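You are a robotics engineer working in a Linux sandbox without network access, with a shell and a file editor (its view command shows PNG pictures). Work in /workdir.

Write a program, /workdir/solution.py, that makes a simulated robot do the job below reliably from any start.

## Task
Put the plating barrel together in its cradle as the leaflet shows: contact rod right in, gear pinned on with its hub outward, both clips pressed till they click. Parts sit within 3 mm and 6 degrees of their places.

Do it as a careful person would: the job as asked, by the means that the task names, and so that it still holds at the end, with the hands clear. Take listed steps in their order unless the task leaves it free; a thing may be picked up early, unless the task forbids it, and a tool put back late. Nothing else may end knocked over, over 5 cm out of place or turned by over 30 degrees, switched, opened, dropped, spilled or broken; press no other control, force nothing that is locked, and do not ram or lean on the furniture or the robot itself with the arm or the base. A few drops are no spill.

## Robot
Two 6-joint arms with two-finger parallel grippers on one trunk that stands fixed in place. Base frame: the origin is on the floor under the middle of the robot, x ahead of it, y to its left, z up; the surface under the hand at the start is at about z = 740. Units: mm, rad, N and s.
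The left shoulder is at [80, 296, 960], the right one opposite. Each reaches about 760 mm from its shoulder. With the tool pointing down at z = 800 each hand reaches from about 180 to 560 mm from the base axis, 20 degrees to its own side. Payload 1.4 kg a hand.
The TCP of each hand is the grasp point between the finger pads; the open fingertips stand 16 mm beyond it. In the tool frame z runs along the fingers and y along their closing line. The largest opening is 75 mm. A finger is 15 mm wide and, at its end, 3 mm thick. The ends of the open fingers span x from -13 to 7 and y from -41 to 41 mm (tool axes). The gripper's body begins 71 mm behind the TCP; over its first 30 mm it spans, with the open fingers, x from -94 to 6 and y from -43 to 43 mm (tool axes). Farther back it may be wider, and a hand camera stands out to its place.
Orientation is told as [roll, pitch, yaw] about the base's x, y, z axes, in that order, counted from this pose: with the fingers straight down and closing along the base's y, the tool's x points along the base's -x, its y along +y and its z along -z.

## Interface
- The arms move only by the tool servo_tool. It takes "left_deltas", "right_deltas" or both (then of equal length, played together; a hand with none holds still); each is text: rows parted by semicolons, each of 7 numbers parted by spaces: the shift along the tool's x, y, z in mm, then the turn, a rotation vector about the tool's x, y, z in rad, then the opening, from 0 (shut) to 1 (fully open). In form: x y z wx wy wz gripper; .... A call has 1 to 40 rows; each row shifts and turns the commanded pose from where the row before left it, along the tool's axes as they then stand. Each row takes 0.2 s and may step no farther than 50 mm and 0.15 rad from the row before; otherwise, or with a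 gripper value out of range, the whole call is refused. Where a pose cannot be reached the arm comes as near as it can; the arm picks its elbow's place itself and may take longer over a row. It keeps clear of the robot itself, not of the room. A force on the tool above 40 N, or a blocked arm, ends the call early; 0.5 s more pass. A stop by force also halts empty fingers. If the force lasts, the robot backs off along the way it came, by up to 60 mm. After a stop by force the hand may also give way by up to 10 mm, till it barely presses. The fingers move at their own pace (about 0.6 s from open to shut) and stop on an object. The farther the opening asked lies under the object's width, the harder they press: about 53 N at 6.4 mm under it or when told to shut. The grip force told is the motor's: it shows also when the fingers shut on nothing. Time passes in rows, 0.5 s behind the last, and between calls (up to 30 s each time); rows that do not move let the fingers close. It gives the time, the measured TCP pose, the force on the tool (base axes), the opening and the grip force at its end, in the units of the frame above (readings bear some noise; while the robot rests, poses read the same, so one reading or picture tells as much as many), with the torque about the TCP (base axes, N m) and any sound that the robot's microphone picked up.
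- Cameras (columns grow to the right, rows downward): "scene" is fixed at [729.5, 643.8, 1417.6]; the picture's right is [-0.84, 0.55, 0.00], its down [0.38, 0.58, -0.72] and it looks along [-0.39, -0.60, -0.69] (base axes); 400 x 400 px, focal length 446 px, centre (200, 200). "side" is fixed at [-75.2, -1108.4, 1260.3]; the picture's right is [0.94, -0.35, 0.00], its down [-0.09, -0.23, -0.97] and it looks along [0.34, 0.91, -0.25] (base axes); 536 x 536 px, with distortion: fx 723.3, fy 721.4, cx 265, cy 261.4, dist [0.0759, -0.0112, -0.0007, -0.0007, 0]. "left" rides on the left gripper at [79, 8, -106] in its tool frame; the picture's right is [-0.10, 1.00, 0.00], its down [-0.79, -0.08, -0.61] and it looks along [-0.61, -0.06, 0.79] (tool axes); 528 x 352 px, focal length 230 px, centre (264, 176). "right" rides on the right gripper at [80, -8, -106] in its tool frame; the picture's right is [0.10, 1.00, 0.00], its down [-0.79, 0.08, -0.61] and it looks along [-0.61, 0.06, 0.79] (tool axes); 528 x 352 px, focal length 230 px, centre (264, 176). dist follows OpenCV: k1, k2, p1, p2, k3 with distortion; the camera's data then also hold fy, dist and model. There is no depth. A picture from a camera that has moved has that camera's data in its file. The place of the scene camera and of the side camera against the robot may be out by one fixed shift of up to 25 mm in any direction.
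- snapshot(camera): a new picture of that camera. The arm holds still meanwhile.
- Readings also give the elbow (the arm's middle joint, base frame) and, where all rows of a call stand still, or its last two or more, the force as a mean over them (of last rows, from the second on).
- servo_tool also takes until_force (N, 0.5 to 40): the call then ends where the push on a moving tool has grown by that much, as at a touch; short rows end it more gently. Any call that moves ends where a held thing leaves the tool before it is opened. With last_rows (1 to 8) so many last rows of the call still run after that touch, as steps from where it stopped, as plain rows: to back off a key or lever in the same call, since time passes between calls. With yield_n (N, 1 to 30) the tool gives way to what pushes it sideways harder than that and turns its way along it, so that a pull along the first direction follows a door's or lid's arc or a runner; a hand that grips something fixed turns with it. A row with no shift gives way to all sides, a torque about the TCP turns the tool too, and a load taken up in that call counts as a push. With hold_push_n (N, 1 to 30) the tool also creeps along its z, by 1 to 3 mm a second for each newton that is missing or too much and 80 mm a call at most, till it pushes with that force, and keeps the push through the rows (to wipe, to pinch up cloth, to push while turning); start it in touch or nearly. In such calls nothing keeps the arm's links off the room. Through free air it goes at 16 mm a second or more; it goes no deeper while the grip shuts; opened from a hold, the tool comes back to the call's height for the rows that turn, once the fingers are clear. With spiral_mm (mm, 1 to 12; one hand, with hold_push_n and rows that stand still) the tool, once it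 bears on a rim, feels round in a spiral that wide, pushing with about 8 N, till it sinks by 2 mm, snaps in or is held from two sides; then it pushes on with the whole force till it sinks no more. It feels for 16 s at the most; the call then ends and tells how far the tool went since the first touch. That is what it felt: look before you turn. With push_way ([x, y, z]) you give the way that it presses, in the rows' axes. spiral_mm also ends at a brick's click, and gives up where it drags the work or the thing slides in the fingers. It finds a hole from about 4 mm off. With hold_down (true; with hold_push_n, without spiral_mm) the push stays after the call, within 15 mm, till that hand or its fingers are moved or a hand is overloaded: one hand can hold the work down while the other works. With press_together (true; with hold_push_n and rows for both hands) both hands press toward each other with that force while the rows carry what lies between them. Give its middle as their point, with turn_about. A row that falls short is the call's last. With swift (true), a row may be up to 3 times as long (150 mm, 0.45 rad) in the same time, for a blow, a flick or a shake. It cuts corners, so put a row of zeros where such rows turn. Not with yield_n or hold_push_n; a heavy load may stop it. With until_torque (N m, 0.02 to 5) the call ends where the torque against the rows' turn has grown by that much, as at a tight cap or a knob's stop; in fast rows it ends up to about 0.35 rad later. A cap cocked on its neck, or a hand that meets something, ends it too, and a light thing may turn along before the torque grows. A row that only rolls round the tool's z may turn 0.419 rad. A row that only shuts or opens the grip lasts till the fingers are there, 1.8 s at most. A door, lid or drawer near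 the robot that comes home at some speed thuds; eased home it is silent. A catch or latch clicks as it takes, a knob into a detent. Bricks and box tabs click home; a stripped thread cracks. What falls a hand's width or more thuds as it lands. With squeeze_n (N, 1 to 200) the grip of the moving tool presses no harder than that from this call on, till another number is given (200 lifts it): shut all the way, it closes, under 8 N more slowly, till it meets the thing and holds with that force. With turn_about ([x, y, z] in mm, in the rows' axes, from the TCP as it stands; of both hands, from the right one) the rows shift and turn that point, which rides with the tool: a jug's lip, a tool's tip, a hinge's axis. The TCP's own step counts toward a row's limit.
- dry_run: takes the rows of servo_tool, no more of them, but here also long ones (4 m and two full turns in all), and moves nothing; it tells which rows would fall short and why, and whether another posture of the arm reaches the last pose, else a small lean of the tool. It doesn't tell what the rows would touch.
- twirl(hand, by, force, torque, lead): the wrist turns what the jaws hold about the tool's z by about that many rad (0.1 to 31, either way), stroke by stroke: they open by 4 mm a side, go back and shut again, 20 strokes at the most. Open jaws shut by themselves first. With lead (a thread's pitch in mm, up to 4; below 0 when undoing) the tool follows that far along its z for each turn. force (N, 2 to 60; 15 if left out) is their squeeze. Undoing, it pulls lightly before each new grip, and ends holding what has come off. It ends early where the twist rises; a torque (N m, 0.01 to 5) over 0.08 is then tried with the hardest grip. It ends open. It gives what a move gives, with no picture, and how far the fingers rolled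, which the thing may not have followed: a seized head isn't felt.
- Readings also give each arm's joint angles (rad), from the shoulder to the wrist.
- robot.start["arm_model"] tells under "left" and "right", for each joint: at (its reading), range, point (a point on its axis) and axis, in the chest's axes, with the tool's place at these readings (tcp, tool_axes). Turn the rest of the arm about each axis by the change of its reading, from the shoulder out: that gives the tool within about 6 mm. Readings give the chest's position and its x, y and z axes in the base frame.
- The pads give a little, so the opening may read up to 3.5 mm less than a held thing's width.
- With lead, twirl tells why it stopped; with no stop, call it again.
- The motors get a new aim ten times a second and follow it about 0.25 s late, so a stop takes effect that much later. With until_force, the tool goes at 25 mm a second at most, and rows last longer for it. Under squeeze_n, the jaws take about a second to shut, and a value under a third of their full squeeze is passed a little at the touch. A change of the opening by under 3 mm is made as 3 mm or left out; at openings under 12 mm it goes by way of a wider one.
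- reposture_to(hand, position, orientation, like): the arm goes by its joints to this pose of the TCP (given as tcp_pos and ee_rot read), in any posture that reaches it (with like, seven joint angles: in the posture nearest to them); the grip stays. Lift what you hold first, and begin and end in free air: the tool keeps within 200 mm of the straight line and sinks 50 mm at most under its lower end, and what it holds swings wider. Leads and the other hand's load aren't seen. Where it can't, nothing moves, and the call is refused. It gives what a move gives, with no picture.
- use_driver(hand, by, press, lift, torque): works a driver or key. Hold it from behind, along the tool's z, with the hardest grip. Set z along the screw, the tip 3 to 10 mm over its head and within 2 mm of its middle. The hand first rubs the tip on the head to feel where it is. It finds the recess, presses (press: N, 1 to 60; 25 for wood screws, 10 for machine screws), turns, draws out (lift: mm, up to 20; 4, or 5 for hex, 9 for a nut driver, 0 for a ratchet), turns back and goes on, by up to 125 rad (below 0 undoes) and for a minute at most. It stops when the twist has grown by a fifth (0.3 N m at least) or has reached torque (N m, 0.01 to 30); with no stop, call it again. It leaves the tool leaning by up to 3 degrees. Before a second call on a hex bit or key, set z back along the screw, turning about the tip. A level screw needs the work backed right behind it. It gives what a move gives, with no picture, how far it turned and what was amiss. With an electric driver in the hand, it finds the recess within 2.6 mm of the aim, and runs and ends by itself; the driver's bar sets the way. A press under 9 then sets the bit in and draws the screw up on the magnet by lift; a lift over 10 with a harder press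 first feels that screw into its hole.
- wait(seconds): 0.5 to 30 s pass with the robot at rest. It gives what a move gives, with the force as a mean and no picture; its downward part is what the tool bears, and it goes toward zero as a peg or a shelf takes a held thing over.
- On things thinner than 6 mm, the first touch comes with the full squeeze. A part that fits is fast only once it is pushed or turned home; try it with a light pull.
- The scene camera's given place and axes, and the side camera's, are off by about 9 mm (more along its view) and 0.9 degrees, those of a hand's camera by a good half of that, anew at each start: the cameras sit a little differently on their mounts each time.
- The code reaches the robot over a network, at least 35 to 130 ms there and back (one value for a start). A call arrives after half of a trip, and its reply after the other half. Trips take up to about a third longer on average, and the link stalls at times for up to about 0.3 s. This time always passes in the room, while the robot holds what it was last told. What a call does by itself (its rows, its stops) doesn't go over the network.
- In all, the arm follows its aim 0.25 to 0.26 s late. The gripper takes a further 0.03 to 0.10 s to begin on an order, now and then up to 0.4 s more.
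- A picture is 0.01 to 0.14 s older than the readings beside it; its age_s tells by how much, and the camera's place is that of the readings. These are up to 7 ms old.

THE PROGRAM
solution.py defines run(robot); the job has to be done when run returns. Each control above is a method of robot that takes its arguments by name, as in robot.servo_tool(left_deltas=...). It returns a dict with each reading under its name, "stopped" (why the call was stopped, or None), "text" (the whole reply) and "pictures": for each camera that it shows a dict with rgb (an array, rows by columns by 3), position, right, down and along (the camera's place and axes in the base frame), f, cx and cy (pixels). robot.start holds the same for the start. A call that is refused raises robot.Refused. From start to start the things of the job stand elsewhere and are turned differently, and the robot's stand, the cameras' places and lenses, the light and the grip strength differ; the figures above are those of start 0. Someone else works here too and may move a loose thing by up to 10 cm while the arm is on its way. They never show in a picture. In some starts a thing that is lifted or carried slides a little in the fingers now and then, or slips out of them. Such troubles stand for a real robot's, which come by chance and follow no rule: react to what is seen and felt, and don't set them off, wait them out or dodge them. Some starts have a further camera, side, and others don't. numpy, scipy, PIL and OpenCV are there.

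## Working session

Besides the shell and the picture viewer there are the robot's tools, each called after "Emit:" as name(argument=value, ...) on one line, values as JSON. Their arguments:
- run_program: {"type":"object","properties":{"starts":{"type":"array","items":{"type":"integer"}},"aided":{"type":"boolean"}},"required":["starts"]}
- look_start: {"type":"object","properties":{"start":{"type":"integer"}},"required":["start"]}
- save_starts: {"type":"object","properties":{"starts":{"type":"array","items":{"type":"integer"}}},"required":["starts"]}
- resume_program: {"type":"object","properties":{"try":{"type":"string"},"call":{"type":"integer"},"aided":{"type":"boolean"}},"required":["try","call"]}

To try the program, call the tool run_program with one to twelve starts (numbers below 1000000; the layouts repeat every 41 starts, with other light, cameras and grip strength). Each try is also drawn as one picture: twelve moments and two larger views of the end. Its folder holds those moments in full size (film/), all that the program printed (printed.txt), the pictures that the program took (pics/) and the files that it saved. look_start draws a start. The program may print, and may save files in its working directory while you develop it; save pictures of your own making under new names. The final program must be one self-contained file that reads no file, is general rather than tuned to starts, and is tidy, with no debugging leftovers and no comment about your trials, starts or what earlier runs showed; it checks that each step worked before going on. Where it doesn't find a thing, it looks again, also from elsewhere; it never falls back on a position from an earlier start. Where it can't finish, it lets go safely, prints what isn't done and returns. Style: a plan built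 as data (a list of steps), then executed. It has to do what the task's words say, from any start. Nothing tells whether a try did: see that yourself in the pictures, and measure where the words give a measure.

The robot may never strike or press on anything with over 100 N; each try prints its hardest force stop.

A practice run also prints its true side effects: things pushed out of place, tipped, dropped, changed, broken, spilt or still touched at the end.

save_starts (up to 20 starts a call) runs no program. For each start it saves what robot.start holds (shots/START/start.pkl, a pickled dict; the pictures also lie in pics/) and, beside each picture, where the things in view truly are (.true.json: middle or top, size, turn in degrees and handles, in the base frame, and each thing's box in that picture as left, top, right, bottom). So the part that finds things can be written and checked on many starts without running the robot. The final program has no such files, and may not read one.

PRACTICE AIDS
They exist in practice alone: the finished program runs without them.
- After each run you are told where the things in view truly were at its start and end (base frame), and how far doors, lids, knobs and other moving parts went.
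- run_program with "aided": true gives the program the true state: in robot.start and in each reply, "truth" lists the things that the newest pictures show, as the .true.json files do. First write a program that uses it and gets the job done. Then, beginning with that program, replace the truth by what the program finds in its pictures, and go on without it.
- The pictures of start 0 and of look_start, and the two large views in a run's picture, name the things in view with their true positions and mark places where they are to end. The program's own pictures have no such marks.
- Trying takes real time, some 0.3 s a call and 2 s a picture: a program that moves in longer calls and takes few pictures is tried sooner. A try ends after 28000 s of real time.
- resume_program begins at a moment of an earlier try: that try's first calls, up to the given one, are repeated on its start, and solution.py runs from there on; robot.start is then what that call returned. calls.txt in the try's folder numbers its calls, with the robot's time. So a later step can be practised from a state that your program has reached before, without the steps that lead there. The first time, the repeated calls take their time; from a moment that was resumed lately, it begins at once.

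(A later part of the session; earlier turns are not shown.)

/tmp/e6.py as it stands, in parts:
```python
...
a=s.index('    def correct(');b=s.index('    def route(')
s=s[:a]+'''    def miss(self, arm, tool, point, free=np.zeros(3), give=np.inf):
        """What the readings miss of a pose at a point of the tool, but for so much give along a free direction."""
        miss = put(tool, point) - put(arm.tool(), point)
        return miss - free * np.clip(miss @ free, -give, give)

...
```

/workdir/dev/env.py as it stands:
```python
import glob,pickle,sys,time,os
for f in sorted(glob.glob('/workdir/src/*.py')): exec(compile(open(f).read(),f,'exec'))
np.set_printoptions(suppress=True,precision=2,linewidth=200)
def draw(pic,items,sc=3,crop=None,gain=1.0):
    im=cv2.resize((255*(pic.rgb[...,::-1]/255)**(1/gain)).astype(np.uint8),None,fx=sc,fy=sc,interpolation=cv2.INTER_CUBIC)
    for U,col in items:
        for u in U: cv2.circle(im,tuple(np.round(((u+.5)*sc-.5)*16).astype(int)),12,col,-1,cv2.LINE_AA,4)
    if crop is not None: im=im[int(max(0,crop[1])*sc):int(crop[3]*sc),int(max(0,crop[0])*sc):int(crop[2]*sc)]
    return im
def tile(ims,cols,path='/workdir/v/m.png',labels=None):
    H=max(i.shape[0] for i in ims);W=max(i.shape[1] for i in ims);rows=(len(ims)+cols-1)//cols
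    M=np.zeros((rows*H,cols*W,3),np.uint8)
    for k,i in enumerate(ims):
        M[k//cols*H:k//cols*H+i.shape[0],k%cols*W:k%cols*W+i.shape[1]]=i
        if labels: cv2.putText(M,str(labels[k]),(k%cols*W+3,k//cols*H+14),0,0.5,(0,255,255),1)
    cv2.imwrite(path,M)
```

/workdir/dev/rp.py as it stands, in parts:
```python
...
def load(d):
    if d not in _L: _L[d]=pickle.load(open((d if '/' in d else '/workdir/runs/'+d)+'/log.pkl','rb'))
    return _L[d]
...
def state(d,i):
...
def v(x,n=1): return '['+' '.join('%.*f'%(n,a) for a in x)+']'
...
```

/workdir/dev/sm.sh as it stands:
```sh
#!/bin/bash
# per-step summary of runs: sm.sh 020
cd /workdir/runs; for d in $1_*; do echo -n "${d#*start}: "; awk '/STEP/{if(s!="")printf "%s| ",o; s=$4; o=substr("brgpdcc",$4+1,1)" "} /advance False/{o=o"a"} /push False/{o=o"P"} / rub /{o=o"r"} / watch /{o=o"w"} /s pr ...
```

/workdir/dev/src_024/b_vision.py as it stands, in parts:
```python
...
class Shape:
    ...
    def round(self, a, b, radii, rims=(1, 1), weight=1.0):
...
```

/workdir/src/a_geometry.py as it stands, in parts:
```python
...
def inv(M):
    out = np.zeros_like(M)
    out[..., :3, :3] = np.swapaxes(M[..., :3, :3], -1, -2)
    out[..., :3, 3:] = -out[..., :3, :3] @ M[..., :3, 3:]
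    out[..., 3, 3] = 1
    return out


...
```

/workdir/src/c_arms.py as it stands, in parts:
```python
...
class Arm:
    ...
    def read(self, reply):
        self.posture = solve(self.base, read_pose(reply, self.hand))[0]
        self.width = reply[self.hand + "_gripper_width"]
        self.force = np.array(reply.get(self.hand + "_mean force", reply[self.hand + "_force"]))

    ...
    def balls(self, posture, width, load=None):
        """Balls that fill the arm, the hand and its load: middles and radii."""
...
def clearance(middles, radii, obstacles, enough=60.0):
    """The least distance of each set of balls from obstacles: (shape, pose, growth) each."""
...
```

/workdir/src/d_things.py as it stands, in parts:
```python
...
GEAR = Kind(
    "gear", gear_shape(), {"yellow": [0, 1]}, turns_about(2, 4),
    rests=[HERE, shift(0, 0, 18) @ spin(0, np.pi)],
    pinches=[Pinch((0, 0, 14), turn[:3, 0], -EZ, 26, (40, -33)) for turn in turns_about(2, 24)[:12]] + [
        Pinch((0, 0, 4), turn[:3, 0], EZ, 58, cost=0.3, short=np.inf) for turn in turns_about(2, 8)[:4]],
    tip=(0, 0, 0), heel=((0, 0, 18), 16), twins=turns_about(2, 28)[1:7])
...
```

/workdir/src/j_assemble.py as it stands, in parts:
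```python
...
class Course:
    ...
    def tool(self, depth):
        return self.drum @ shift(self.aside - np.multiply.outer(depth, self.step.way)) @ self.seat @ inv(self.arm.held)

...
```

```bash
cd /workdir; bash dev/sm.sh 026; cut -c1-260 runs/026_start38/trace.txt | sed -n 9,75p
```

```text
37: b Twarar| r wp| g T| p d| d w| c TwP| c   1153s
38: b TKTKTKTKTKTKTwarararararwarararararwarararararT| r TTTTTTTT| g TTTTTTTT| p TTTTTTTT| d TTTTTTTT| c TTTTTTTT| c TTTTTTTTTT  1034s
39: b Twarararp| r w| g Tw| p | d w| c T| c dw  1143s
44: b TTw| r w| g Tw| p | d w| c T| c P  964s
51: b Twa| r wp| g Tw| p dTdTdTdT| d w| c Td| c   1184s
73: b Tw| r wp| g Tw| p | d w| c T| c   908s
 41  121s STEP 0 baffle into its slot
 43  128s locate baffle 0.50 [-125 130 -23] [-5.6 -0.8  0.5]
 43  128s   truth [([325.0, 130.0, 785.0], -90.0, 90)]
 43  128s   up [0.0 -0.0 1.0]
 43  128s choose right direct merit 2.2 width 4 lean 24 spot cpu 47
 46  151s  pregrasp q 0.51 [-2.2 2.2 -0.0][0.0 -0.1 4.4] [-7.9  1.3  0.5]
 53  159s  lower 1.8 miss [-0.5 -0.3 -1.8] F [-0 -1 1]
 54  160s  grip 0 -> 3.2
 56  165s DROP baffle at [-71 113 141] up [0.1 0.1 1.0] None
 58  168s TROUBLE Trouble('the baffle slipped out of the fingers')
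 65  202s locate baffle 0.59 [-16 128 -66] [-1.7 -0.3 -0.3]
 65  202s   truth [([430.0, 128.0, 742.0], 164.0, 180)]
 65  202s   up [0.0 1.0 -0.0]
 65  202s choose left direct merit -inf width 4 lean 0 spot cpu 66
 65  202s rake
 69  245s  grip 0 -> 0.0
 69  245s  pregrasp q 0.73 [-1.5 -0.1 0.3][0.2 0.2 0.0] [-1.9 -1.8 -0.4]
 75  251s  lower 1.0 miss [-0.2 -0.3 -1.0] F [-1 1 2]
 77  256s raked [-21 107 -66] [('[-0.32 0.55 0.39 -1.27 -0.22 1.07]', '[1 0 -2]'), ('[-0.45 -0.33 -0.12 -0.94 0.00 -0.00]', '[-1 0 -0]')]
 77  256s TROUBLE Trouble('no hand could take the baffle where it lay')
 80  261s locate baffle 0.60 [-15 127 -66] [-0.8 -0.8  0. ]
 80  261s   truth [([430.0, 128.0, 742.0], 164.0, 180)]
 80  261s   up [0.0 1.0 0.0]
 80  261s choose left direct merit -inf width 4 lean -0 spot cpu 115
 80  261s rake
 84  304s  grip 0 -> 0.0
 84  304s  pregrasp q 0.72 [0.3 -0.1 0.4][0.0 -0.7 0.3] [-1.2 -1.1 -0.1]
 91  311s  lower 0.5 miss [-0.2 0.8 -0.5] F [-0 1 3]
 93  317s raked [-17 107 -66] [('[-0.38 0.39 0.84 -1.92 -0.52 -1.52]', '[0 0 -3]'), ('[-0.45 -0.33 -0.12 -0.95 0.01 0.00]', '[1 0 1]')]
 93  317s TROUBLE Trouble('no hand could take the baffle where it lay')
 96  322s locate baffle 0.56 [-16 128 -66] [-1.   2.1 -0.2]
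 96  322s   truth [([430.0, 126.0, 742.0], 164.0, 180)]
 96  322s   up [-0.0 1.0 -0.0]
 96  322s choose left direct merit -inf width 4 lean 0 spot cpu 160
 96  322s rake
 99  357s  grip 0 -> 0.0
 99  357s  pregrasp q 0.72 [-1.3 0.2 1.4][-0.0 -0.3 -0.2] [-0.1  0.5 -0. ]
106  364s  lower 1.2 miss [-0.4 0.8 -1.2] F [0 1 3]
108  370s raked [-19 107 -66] [('[-0.43 0.38 0.72 -1.71 -0.41 -1.32]', '[1 2 -2]'), ('[-0.45 -0.33 -0.12 -0.94 0.01 0.00]', '[-0 1 0]')]
108  370s TROUBLE Trouble('no hand could take the baffle where it lay')
111  374s locate baffle 0.51 [-15 127 -66] [-0.8  2.  -0.2]
111  374s   truth [([430.0, 125.0, 742.0], 164.0, 180)]
111  374s   up [0.0 1.0 0.0]
111  374s choose left direct merit -inf width 4 lean -0 spot cpu 207
111  374s rake
115  416s  grip 0 -> 0.0
115  416s  pregrasp q 0.59 [3.6 -0.2 0.1][0.0 -0.3 -0.2] [-1.9 -1.4 -0.5]
122  423s  lower -0.1 miss [-0.9 -0.3 0.1] F [-2 1 2]
124  428s raked [-21 104 -66] [('[-0.38 0.54 0.36 -1.19 -0.07 1.27]', '[-1 1 -3]'), ('[-0.45 -0.33 -0.12 -0.95 0.01 0.00]', '[0 0 -0]')]
124  428s TROUBLE Trouble('no hand could take the baffle where it lay')
127  434s locate baffle 0.51 [-17 125 -66] [-2.5  0.4 -0.1]
127  434s   truth [([430.0, 125.0, 742.0], 164.0, 180)]
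127  434s   up [0.0 1.0 0.0]
127  434s choose left direct merit -inf width 4 lean -0 spot cpu 258
127  434s rake
130  473s  grip 0 -> 0.0
130  473s  pregrasp q 0.58 [1.6 -0.2 -1.1][0.1 -0.4 -0.2] [-1.8 -1.4 -0.3]
136  479s  lower -0.3 miss [-0.3 0.3 0.3] F [-3 2 2]
138  485s raked [-21 104 -66] [('[-0.36 0.47 0.53 -1.41 -0.11 1.39]', '[-0 -0 -4]'), ('[-0.45 -0.33 -0.11 -0.95 0.01 0.00]', '[0 -0 2]')]
138  485s TROUBLE Trouble('no hand could take the baffle where it lay')
141  492s locate baffle 0.45 [-16 126 -66] [-1.2  1.2 -0.2]
141  492s   truth [([430.0, 125.0, 742.0], 164.0, 180)]
141  492s   up [0.0 1.0 0.0]
141  492s choose left direct merit -inf width 4 lean -0 spot cpu 309
141  492s rake
144  530s  grip 0 -> 0.0
144  530s  pregrasp q 0.72 [0.5 -0.1 -0.1][-0.2 0.1 -0.1] [-1.2  0.7 -0.3]
```

View /workdir/runs/026_start38/film.png

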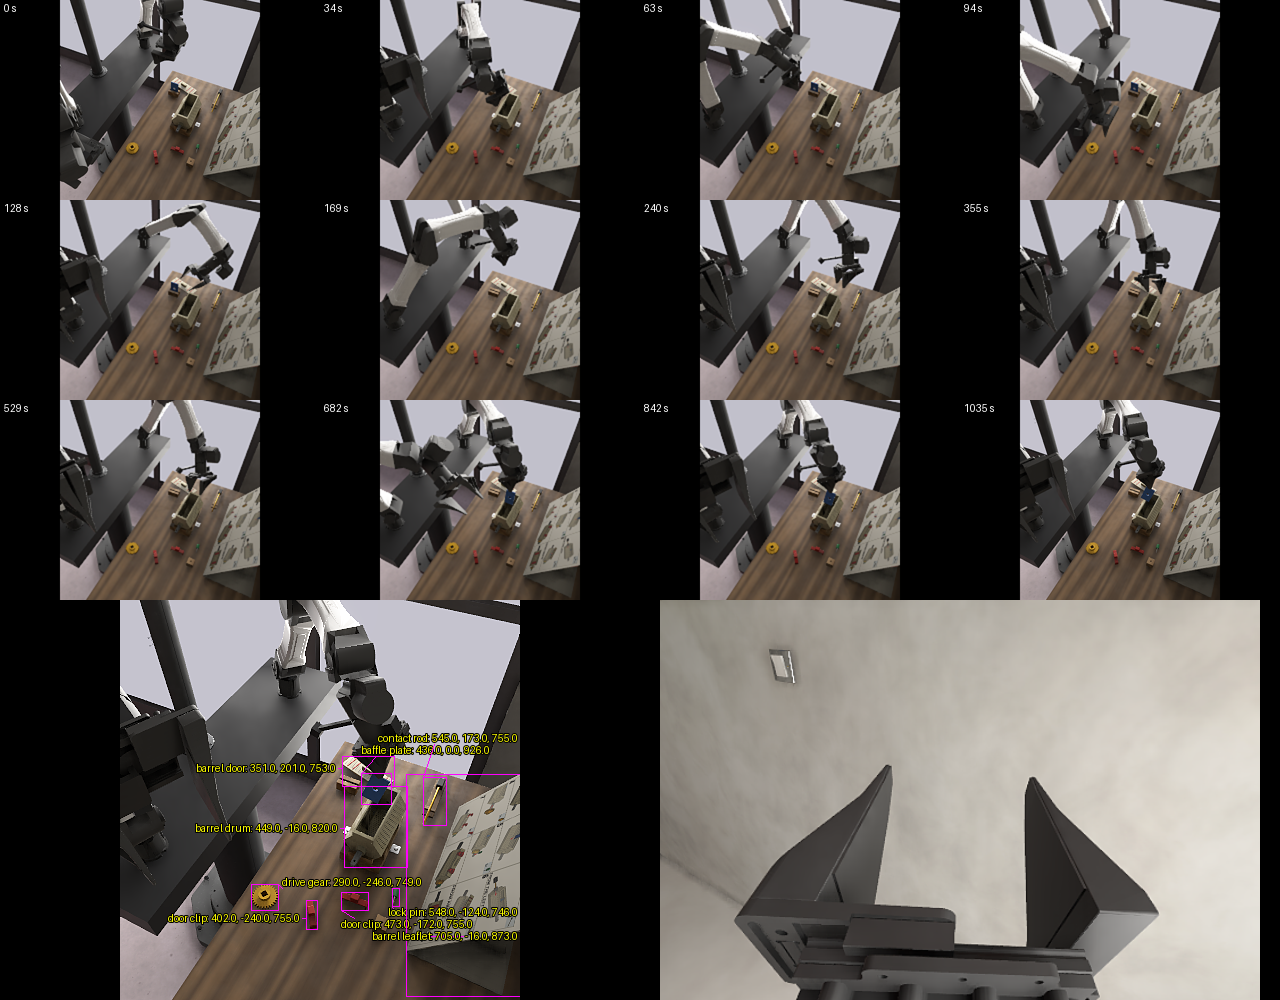

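```bash
cd /workdir; cut -c1-330 runs/026_start38/trace.txt | sed -n 76,118p; grep -h -A9 "pass on" runs/026_start{37,39,44,51,73}/trace.txt | grep -E "pass|seen|grip|TROUB" | cut -c1-200
```

```text
150  537s  lower 0.1 miss [0.8 0.5 -0.1] F [-2 0 2]
152  542s raked [-23 107 -66] [('[-0.28 0.47 0.62 -1.53 -0.26 1.44]', '[-0 0 -3]'), ('[-0.44 -0.33 -0.11 -0.95 0.01 0.00]', '[-0 -0 -0]')]
152  542s TROUBLE Trouble('no hand could take the baffle where it lay')
155  546s locate baffle 0.58 [-15 125 -66] [-0.3 -0.1  0.1]
155  546s   truth [([430.0, 125.0, 742.0], 164.0, 180)]
155  546s   up [-0.0 1.0 0.0]
155  546s choose right exchange merit -7.0 width 41 lean -12 spot cpu 359
159  574s  pregrasp q 0.67 [0.3 -0.0 -2.1][0.5 -0.3 0.1] [ 1.7 -1.   0.1]
166  582s  lower 2.0 miss [-0.9 -1.1 -2.0] F [0 2 4]
167  583s  grip 0 -> 39.7
168  585s pass on [421 44 1045] width 4
182  609s  grip 0 -> 2.6
183  610s  grip 51 -> 50.5
185  618s   seen 172 0.57 [4.0 2.5 -3.4][0.6 0.9 0.6]
185  618s   seen 175 0.53 [4.6 0.7 -3.3][0.0 1.3 0.3]
185  618s passed
188  623s   move 102:102.0[-0.2 2.2]F0 x2 aside [0.0 0.0 0.0] trim [0.1 -2.2 -0.9]
189  623s  drum 0.15/238  mouth [0.0 0.0 0.0] [0.0 0.0 0.0]
189  623s  measured False ERR [1.7 -3.2 8.5]
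191  630s  drum 0.35/211  mouth [3.8 -3.1 -1.5] [2.1 0.8 -3.5]
194  647s  drum 0.13/243  mouth [0.0 0.0 0.0] [0.0 0.0 0.0]
196  659s  drum 0.37/126  mouth [-0.8 -2.1 -2.9] [0.3 -0.1 -1.0]
199  686s  drum 0.16/237  mouth [0.0 0.0 0.0] [0.0 0.0 0.0]
200  694s  watch 0.39/110[-0.2 -0.8 0.5] 0.75/72[-0.7 -0.7 0.2] 0.60/105[0.2 -0.9 0.3] 0.73/88[-0.9 -0.2 0.3] tip [3.1 0.7 -4.9] turn [-0.3 1.7 -0.3] ERR [4.9 -1.3 5.5]
205  699s   move 94:96.3[2.2 -0.9]F1 x5 aside [0.0 0.0 0.0] trim [-3.3 -1.8 -0.8]
206  700s  advance False 92:95.6[1.9 -1.3]F5
209  709s  rub False x3 95.6 -> 95.6 F7 [2.6 -2.8]
211  711s   move 101:101.7[-0.3 -1.0]F-0 x2 aside [1.5 0.0 0.0] trim [-2.7 -0.8 -0.8]
215  715s  advance False 99:100.3[-0.1 -0.2]F0 96:98.4[-1.4 1.2]F2 94:95.8[-2.4 0.8]F3 91:94.8[-1.3 0.7]F9
218  724s  rub False x3 94.8 -> 94.6 F9 [2.5 -4.1]
220  726s   move 101:99.5[1.0 -1.5]F-0 x2 aside [-1.5 0.0 0.0] trim [-1.3 -1.0 -0.8]
222  728s  advance False 99:96.9[-0.7 -0.7]F2 96:96.4[-0.7 -0.4]F7
225  737s  rub False x3 96.4 -> 96.3 F4 [5.4 -2.8]
227  739s   move 101:101.8[0.7 -0.7]F-1 x2 aside [3.0 0.0 0.0] trim [-2.3 -0.7 -0.8]
230  742s  advance False 99:99.1[0.6 -0.3]F0 96:97.3[0.2 0.5]F1 94:95.7[-0.9 0.7]F7
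233  751s  rub False x3 95.7 -> 95.3 F6 [1.9 -2.5]
235  753s   move 101:97.9[-1.5 1.2]F1 x2 aside [-3.0 0.0 0.0] trim [-3.4 0.8 -0.8]
238  756s  advance False 99:96.9[-2.2 1.5]F2 96:96.5[-2.1 1.3]F0 94:95.6[-1.2 1.5]F7
241  765s  rub False x3 95.6 -> 95.5 F7 [2.4 -1.4]
242  766s   move 98:97.9[2.4 -2.2]F1 x1 aside [-3.0 0.0 0.0] trim [0.0 0.0 0.0]
244  768s   move 102:101.9[1.8 -1.2]F1 x2 aside [0.0 0.0 0.0] trim [-1.4 1.2 -0.5]
245  768s  drum 0.16/234  mouth [0.0 0.0 0.0] [0.0 0.0 0.0]
245  768s  measured False ERR [6.8 -3.1 4.9]
 91  307s pass on [386 -16 923] width 4
105  330s  grip 0 -> 2.8
106  331s  grip 51 -> 50.6
108  339s   seen 95 0.39 [1.7 2.7 -2.3][0.0 -1.8 1.0]
108  339s   seen 98 0.39 [1.4 2.7 -1.9][-0.1 -2.2 0.7]
108  339s passed
517 1090s pass on [425 -35 999] width 14
530 1115s  grip 0 -> 12.9
531 1116s  grip 68 -> 67.7
533 1125s   seen 521 0.57 [5.5 -1.0 -2.0][2.8 0.9 1.1]
533 1125s   seen 524 0.46 [5.5 -0.5 -2.1][3.8 1.5 -0.3]
533 1125s passed
 76  223s pass on [392 -23 1028] width 4
 91  252s  grip 0 -> 2.8
 92  253s  grip 14 -> 14.0
 94  263s   seen 81 0.61 [2.1 -0.1 5.0][-0.6 4.6 -0.4]
 94  263s   seen 84 0.60 [3.3 -0.2 3.5][-0.8 5.0 0.3]
 94  263s passed
413  879s pass on [400 20 1024] width 14
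427  905s  grip 0 -> 13.0
428  906s  grip 68 -> 67.6
430  916s   seen 417 0.58 [0.9 -1.2 -0.5][1.6 0.4 0.6]
430  916s   seen 420 0.62 [1.1 -1.1 -0.6][2.0 0.8 0.8]
430  916s passed
 71  198s pass on [295 12 1070] width 4
 86  229s  grip 0 -> 3.1
 87  230s  grip 14 -> 14.3
 89  240s   seen 76 0.46 [-0.2 -2.5 -6.5][-2.2 1.6 0.8]
 89  240s   seen 79 0.64 [0.6 -7.3 -6.6][-2.2 1.5 3.5]
 89  240s passed
517 1115s pass on [380 -48 1005] width 16
531 1142s  grip 0 -> 17.0
532 1144s  grip 68 -> 67.7
534 1153s   seen 521 0.49 [2.8 -2.0 0.7][0.7 0.2 -0.9]
534 1153s   seen 524 0.52 [2.6 -2.2 0.6][0.7 -0.0 -1.9]
534 1153s passed
 73  210s pass on [344 59 1066] width 4
 88  239s  grip 0 -> 3.0
 89  240s  grip 14 -> 13.8
 91  250s   seen 78 0.60 [1.1 -4.5 -1.9][-1.6 0.8 -0.1]
 91  250s   seen 81 0.54 [1.9 -4.2 -2.6][-1.8 1.3 1.1]
 91  250s passed
```

```bash
cd /workdir; awk '/STEP 3/,/STEP 4/' runs/026_start51/trace.txt | cut -c1-200 | head -60
```

```text
270  599s STEP 3 pin through the shaft
272  607s locate pin 0.43 [97 -100 -62] [ 3.1 -0.7  0.4]
272  607s   truth [([639.0, 1.0, 746.0], -96.0, 90)]
272  607s   up [-1.0 0.0 0.0]
272  607s choose right detour merit -1.8 width 42 lean 48 spot cpu 104
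274  622s  pregrasp q 0.29 [-0.3 -4.5 0.0][-3.4 -0.3 0.0] [3.5 3.9 0.7]
281  630s  lower 5.4 miss [-2.4 -0.4 -5.4] F [-8 -3 2]
281  630s TROUBLE Trouble('the fingers met something above the pin')
285  641s locate pin 0.46 [98 -100 -61] [ 4.2 -0.7  0.7]
285  641s   truth [([639.0, 1.0, 746.0], -96.0, 90)]
285  641s   up [-1.0 -0.0 0.0]
285  641s choose right detour merit -2.4 width 42 lean 48 spot cpu 111
287  656s  pregrasp q 0.34 [-0.3 -6.3 1.4][-4.6 -0.1 0.0] [3.3 5.8 1. ]
294  664s  lower 6.7 miss [-4.1 -1.5 -6.7] F [-9 -3 2]
294  664s TROUBLE Trouble('the fingers met something above the pin')
299  677s locate pin 0.44 [95 -98 -61] [1.3 1.9 1. ]
299  677s   truth [([639.0, 1.0, 746.0], -96.0, 90)]
299  677s   up [-1.0 -0.0 0.0]
299  677s choose right detour merit -2.9 width 42 lean 48 spot cpu 118
301  692s  pregrasp q 0.35 [-0.2 -3.0 -1.6][-5.1 -0.1 0.0] [3.2 4.9 1.2]
308  700s  lower 5.1 miss [-2.7 -0.7 -5.1] F [-8 -2 2]
308  700s TROUBLE Trouble('the fingers met something above the pin')
313  715s locate pin 0.45 [94 -98 -61] [0.7 1.2 1.2]
313  715s   truth [([639.0, 1.0, 746.0], -96.0, 90)]
313  715s   up [-1.0 -0.0 0.0]
313  715s choose right detour merit -3.2 width 42 lean 48 spot cpu 126
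316  731s  pregrasp q 0.34 [-0.2 -3.9 -2.3][-4.5 -0.0 0.1] [3.3 5.  1.4]
323  740s  lower 0.9 miss [-0.8 -0.1 -0.9] F [-1 1 -0]
324  741s  grip 0 -> 0.0
325  743s  grip 53 -> 53.4
325  743s TROUBLE Trouble('the fingers missed the pin')
330  757s locate pin 0.34 [32 -120 -62] [ 1.6 -1.8  0.4]
330  757s   truth [([576.0, -18.0, 746.0], -178.0, 90)]
330  757s   up [-1.0 0.0 0.0]
330  757s choose right direct merit -1.1 width 13 lean -36 spot cpu 133
332  766s  pregrasp q 0.40 [-0.0 -0.9 -2.7][-0.3 -0.1 -0.0] [0.6 0.8 0.5]
339  774s  lower -1.9 miss [0.3 -0.7 1.9] F [2 0 1]
340  776s  grip 0 -> 11.6
345  791s   move 35:33.7[0.1 -0.4]F1 x2 aside [0.0 0.0 0.0] trim [-0.3 -1.3 -0.7]
346  791s  held 0.47 tip [0.5 -0.5 0.4] turn [0.1 -0.0 -0.1] w 11.6 
346  791s  drum 0.42/175  mouth [2.3 -0.5 -1.0] [0.4 -0.1 0.3]
346  791s  measured True ERR [0.3 -0.5 -0.5]
349  795s   move 29:28.5[-0.7 -0.3]F2 x3 aside [0.0 0.0 0.0] trim [-1.7 -0.0 -0.7]
350  795s  drum 0.44/134  mouth [1.6 0.5 -1.1] [0.5 -0.1 0.5]
351  797s   move 28:28.7[-0.3 -0.3]F3 x1 aside [0.0 0.0 0.0] trim [-1.7 -0.0 -0.7]
358  804s  advance True 25:25.3[-0.4 0.5]F2 23:22.9[-0.1 -0.9]F2 20:20.1[-0.2 -0.8]F2 18:16.4[-0.6 -0.6]F1 10:9.5[0.1 -0.4]F2 4:4.2[0.1 -0.0]F2 2:1.3[0.1 -0.1]F2
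360  806s  push True f4:-1.0[-0.5 0.4][-4 -3 6]
362  808s  grip 19 -> 18.4
365  813s  drum 0.61/155  mouth [1.3 0.9 1.1] [0.1 -0.1 0.4]
365  813s inspect True q 0.49 [-0.0 -0.3 0.1] [0.3 -0.3 -0.0] [([2.0, -111.0, 5.0], -106.0, 0)]
365  813s STEP 4 door onto the collar
```

```bash
cd /workdir; export OMP_NUM_THREADS=1; cat dev/ov.py dev/rp.py; ls runs | grep -E "start(10|51|92)$"; grep -h -A12 "STEP 3" runs/*_start10/trace.txt | cut -c1-150 | grep -E "choose|lower|TROUB|grip"; python dev/ov.py 026_start51 271 273 286 315 c2
```

```text
# usage: ov.py rundir  idx [idx...]   (log indexes of pictures, or tag:NAME[:from[:count]])
import sys;exec(open('/workdir/dev/env.py').read())
def load(d):
    d=d if '/' in d else '/workdir/runs/'+d
    return pickle.load(open(d+'/log.pkl','rb'))
COL=dict(locate=(0,255,0),pregrasp=(0,255,0),held=(0,255,0),drum=(255,0,255),door=(255,255,0),watch=(0,255,0),inspect=(0,255,0))
if __name__=='__main__':
    L=load(sys.argv[1]);snaps={n['pic']:n for n in L['notes'] if n.get('tag')=='snap'};ids=[];sc=None;size=None;raw=False;cols=None
    for a in sys.argv[2:]:
        if a.startswith('tag:'):
            p=a.split(':');x=sorted({n['pic'] for n in L['notes'] if n.get('tag')==p[1]});f=int(p[2]) if len(p)>2 else 0;ids+=[i for i in x if i>=f][:int(p[3]) if len(p)>3 else 99]
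        elif a.startswith('w'): size=int(a[1:])
        elif a.startswith('c'): cols=int(a[1:])
        elif a=='raw': raw=True
        else: ids.append(max(i for i in snaps if i<=int(a)))
    ims=[];lab=[];cols=cols or (2 if len(ids)<=4 else 3)
    for i in ids:
        pic=Picture(L['log'][i][2]['pictures'][snaps[i]['hand']]);N=[n for n in L['notes'] if n.get('pic')==i and 'px' in n]
        items=[] if raw else [(n['px'],COL.get(n['tag'],(0,255,0))) for n in N];crop=None;W=528
        if size and N:
            main=[n for n in N if n['tag']!='drum'] or N;c=(main[-1]['px'].min(0)+main[-1]['px'].max(0))/2 if len(main[-1]['px']) else np.array([264,176]);W=size
            x0=int(np.clip(c[0]-size/2,0,528-size));h=min(352,int(size*.8));y0=int(np.clip(c[1]-h/2,0,352-h));crop=(x0,y0,x0+size,y0+h)
        ims.append(draw(pic,items,1500/cols/W,crop,1.3));lab.append('%d %s '%(i,snaps[i]['hand'])+' '.join('%s %.2f'%(n['tag'],n['q']) for n in N))
    tile(ims,cols,labels=lab)
# replay: rebuilds the assembler's state at a logged picture
exec(open('/workdir/dev/env.py').read())
_L={}
def load(d):
    if d not in _L: _L[d]=pickle.load(open((d if '/' in d else '/workdir/runs/'+d)+'/log.pkl','rb'))
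    return _L[d]
class Dummy:
    def __init__(s,start): s.start=start
def state(d,i):
    L=load(d);snaps={n['pic']:n for n in L['notes'] if n.get('tag')=='snap'};i=max(k for k in snaps if k<=i);n=snaps[i]
    A=Assembler(Dummy(L['start']));A.drum=n['drum'];A.fixtures.pop('unknown')
    for h in HANDS:
        m=[x for k,x in snaps.items() if x['hand']==h];m=([x for x in m if x['pic']>=i] or m[-1:])[0] if h!=n['hand'] else n
        a=A.arms[h];a.errors,a.mount,a.cast=m['errors'],m['mount'],tuple(m['cast']);a.read([r for _,_,r in L['log'][:i+1] if 'left_ee_rot' in r][-1]);a.told=a.posture;a.opening=a.width
    for t,(k,p,tr,st) in zip(A.things,n['things']): t.pose,t.trust,t.state=p,tr,st
    sh={'drum':DRUM,'jig':JIG,'leaflet':LEAFLET,'baffle holder':BAFFLE.holder,'contact rod holder':ROD.holder}
    for k,v in n['fixtures'].items():
        if k in sh: A.fixtures[k]=(sh[k],v)
    a=A.arms[n['hand']]
    if n['held'] is not None: a.held=n['held'];a.thing=[t for t in A.things if t.state=='held'][0]
    for st,t in zip(PLAN,A.things):
        if t.state=='placed': A.done[st]=t
    return A,Sight(a,L['log'][i][2]['pictures'][n['hand']])
def v(x,n=1): return '['+' '.join('%.*f'%(n,a) for a in x)+']'
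def dd(A,B): x=untwist(inv(A)@B);return v(x[:3])+v(x[3:]/DEG)
def outl(g,shape,pose,covers=()): return g.picture.outline(shape,inv(g.camera)@pose,covers)[1]
def around(U,size,ratio=.8):
    c=(U.min(0)+U.max(0))/2;x0=int(np.clip(c[0]-size/2,0,528-size));h=min(352,int(size*ratio));y0=int(np.clip(c[1]-h/2,0,352-h));return (x0,y0,x0+size,y0+h)
003_start10
016_start10
017_start10
018_start10
026_start51
259  493s choose right detour merit -1.0 width 42 lean 48 spot cpu 49
269  515s  lower -1.3 miss [-0.2 -0.0 1.3] F [-8 -3 1]
270  516s  grip 0 -> 21.1
283  535s  lower 1.7 miss [-3.1 -0.3 -1.7] F [-2 0 6]
285  537s  grip 41 -> 41.0
288  546s choose left direct merit 1.1 width 13 lean 48 spot cpu 52
297  568s  lower -0.6 miss [0.6 -0.7 0.6] F [-5 4 2]
```

View /workdir/v/m.png

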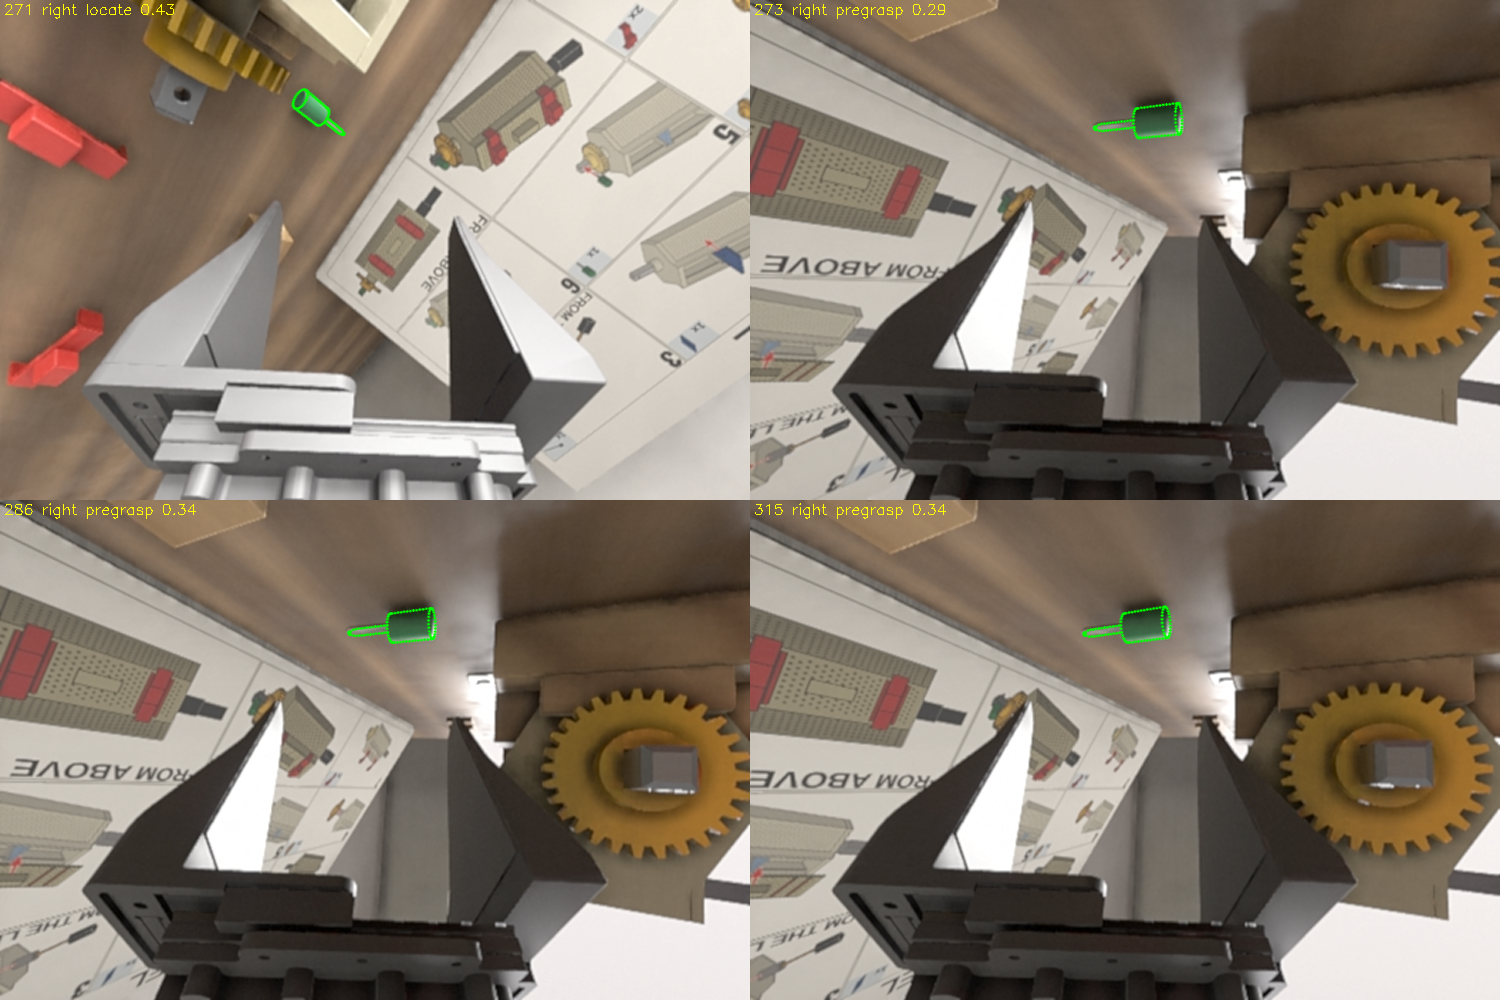

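```bash
cd /workdir; export OMP_NUM_THREADS=1; cat > /tmp/h.py <<'EOF'
exec(open('/workdir/dev/rp.py').read())
d='026_start51';L=load(d)
for i0,i1 in ((273,282),(315,325)):
    A,g=state(d,i0);a=g.arm
    for i in range(i0+1,i1):
        n,kw,r=L['log'][i]
        if 'right_ee_rot' not in r: continue
        a.read(r);m,rad=a.balls(a.posture,a.width)
        o={k:round(float(clearance(m[None],rad,[(sh,p,0)])[0]),1) for k,(sh,p) in A.fixtures.items() if k in('leaflet','jig','drum')}
        gear=[t for t in A.things if t.kind is GEAR][0]
        print(i,v(a.tool()[:3,3]),v(a.posture,2),'F',v(a.force),'T',r['right_torque'],o,'gear %.1f'%clearance(m[None],rad,[(GEAR.shape,gear.pose,0)])[0],'table %.1f'%(m[:,2]-rad-740).min(),'palm %.1f'%(m[:,2]-rad-740)[rad>6.5].min())
print(inv(A.drum)@A.fixtures['leaflet'][1],[t for t in L['log'][315][2]['truth'] if 'leaflet' in t['name']],A.drum)
EOF
python /tmp/h.py
```

```text
274 [628.1 3.6 781.4] [0.39 1.30 -0.88 -1.18 0.52 0.53] F [-8.7 -3.4 0.2] T [0.01, -0.05, -0.07] {'drum': 15.2, 'jig': 22.1, 'leaflet': 46.1} gear 12.9 table 24.9 palm 34.9
275 [619.0 1.1 769.2] [0.39 1.29 -0.83 -1.19 0.52 0.53] F [9.4 3.3 -2.4] T [-0.03, 0.04, -0.06] {'drum': 9.1, 'jig': 22.2, 'leaflet': 47.6} gear 7.7 table 12.1 palm 25.7
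276 [627.0 4.8 783.6] [0.39 1.29 -0.87 -1.18 0.53 0.53] F [-8.8 -3.2 0.8] T [0.0, -0.05, -0.06] {'drum': 13.8, 'jig': 21.9, 'leaflet': 48.2} gear 12.1 table 27.1 palm 36.2
277 [624.4 3.8 775.6] [0.39 1.30 -0.87 -1.18 0.53 0.53] F [0.6 1.3 1.2] T [-0.01, 0.04, -0.08] {'drum': 12.2, 'jig': 24.2, 'leaflet': 45.6} gear 8.7 table 19.1 palm 29.8
278 [622.2 3.5 768.3] [0.39 1.31 -0.86 -1.19 0.53 0.53] F [1.7 0.7 1.0] T [-0.05, 0.1, -0.08] {'drum': 9.2, 'jig': 21.4, 'leaflet': 44.6} gear 8.4 table 11.7 palm 23.3
279 [622.1 3.2 763.7] [0.38 1.31 -0.83 -1.22 0.54 0.53] F [-3.2 -1.5 1.4] T [-0.01, 0.06, -0.07] {'drum': 8.1, 'jig': 20.6, 'leaflet': 43.5} gear 5.8 table 7.0 palm 17.2
280 [625.4 3.8 762.5] [0.38 1.33 -0.86 -1.22 0.54 0.53] F [-7.5 -3.0 1.9] T [-0.02, 0.03, -0.11] {'drum': 9.2, 'jig': 21.1, 'leaflet': 40.2} gear 7.8 table 6.1 palm 15.2
281 [625.2 4.4 762.7] [0.38 1.33 -0.86 -1.22 0.54 0.53] F [-3.6 -1.4 1.2] T [-0.02, 0.02, -0.05] {'drum': 8.7, 'jig': 21.8, 'leaflet': 40.5} gear 7.7 table 6.3 palm 15.4
316 [627.2 4.4 780.2] [0.38 1.35 -0.99 -1.09 0.55 0.57] F [-7.5 -2.2 1.7] T [-0.03, -0.04, -0.11] {'drum': 14.5, 'jig': 16.2, 'leaflet': 45.8} gear 12.5 table 23.8 palm 34.1
317 [618.6 2.1 770.6] [0.38 1.33 -0.92 -1.11 0.55 0.57] F [9.8 3.4 -1.6] T [-0.04, 0.05, -0.06] {'drum': 9.5, 'jig': 23.6, 'leaflet': 48.7} gear 8.5 table 13.4 palm 27.4
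318 [626.9 5.8 783.4] [0.38 1.35 -1.00 -1.08 0.56 0.57] F [-7.3 -2.2 0.5] T [-0.06, -0.01, -0.08] {'drum': 14.2, 'jig': 15.7, 'leaflet': 47.9} gear 12.8 table 26.9 palm 36.4
319 [622.0 3.9 769.3] [0.38 1.38 -1.00 -1.07 0.56 0.57] F [6.7 3.2 -2.6] T [-0.02, 0.05, -0.05] {'drum': 10.0, 'jig': 20.2, 'leaflet': 45.2} gear 10.4 table 12.1 palm 25.1
320 [624.8 5.7 769.7] [0.38 1.38 -1.00 -1.10 0.56 0.57] F [-6.7 -3.2 1.6] T [-0.02, 0.09, -0.04] {'drum': 10.8, 'jig': 17.5, 'leaflet': 43.3} gear 8.8 table 12.9 palm 23.8
321 [621.5 4.1 759.3] [0.38 1.38 -0.96 -1.12 0.56 0.57] F [8.8 2.6 -1.5] T [-0.05, 0.11, -0.06] {'drum': 8.6, 'jig': 19.0, 'leaflet': 43.1} gear 5.1 table 2.3 palm 14.5
322 [624.0 4.5 758.8] [0.38 1.38 -0.96 -1.14 0.56 0.57] F [-1.2 0.6 -0.5] T [-0.04, 0.12, -0.03] {'drum': 8.4, 'jig': 18.4, 'leaflet': 40.6} gear 6.7 table 2.0 palm 12.9
323 [624.6 5.3 757.9] [0.38 1.38 -0.95 -1.15 0.56 0.57] F [4.0 1.3 -0.6] T [-0.06, 0.07, -0.03] {'drum': 21.3, 'jig': 17.8, 'leaflet': 60.0} gear 15.4 table 1.5 palm 11.3
324 [629.0 6.7 765.5] [0.38 1.38 -0.97 -1.15 0.56 0.57] F [-4.6 -1.5 1.0] T [0.01, -0.04, -0.05] {'drum': 11.6, 'jig': 13.6, 'leaflet': 37.5} gear 11.0 table 9.1 palm 17.0
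[[  1.     0.02   0.   169.  ]
 [ -0.02   1.     0.   -20.  ]
 [  0.     0.     1.   -68.  ]
 [  0.     0.     0.     1.  ]] [{'name': 'barrel leaflet', 'centre': [814.0, 80.0, 873.0], 'size': [420.0, 193.0, 265.0], 'yaw': -89.0, 'tilt': 0, 'foot_top_z': [740.0, 1005.0]}] [[  1.    -0.     0.   529.4 ]
 [  0.     1.     0.   105.82]
 [  0.     0.     1.   808.  ]
 [  0.     0.     0.     1.  ]]
```

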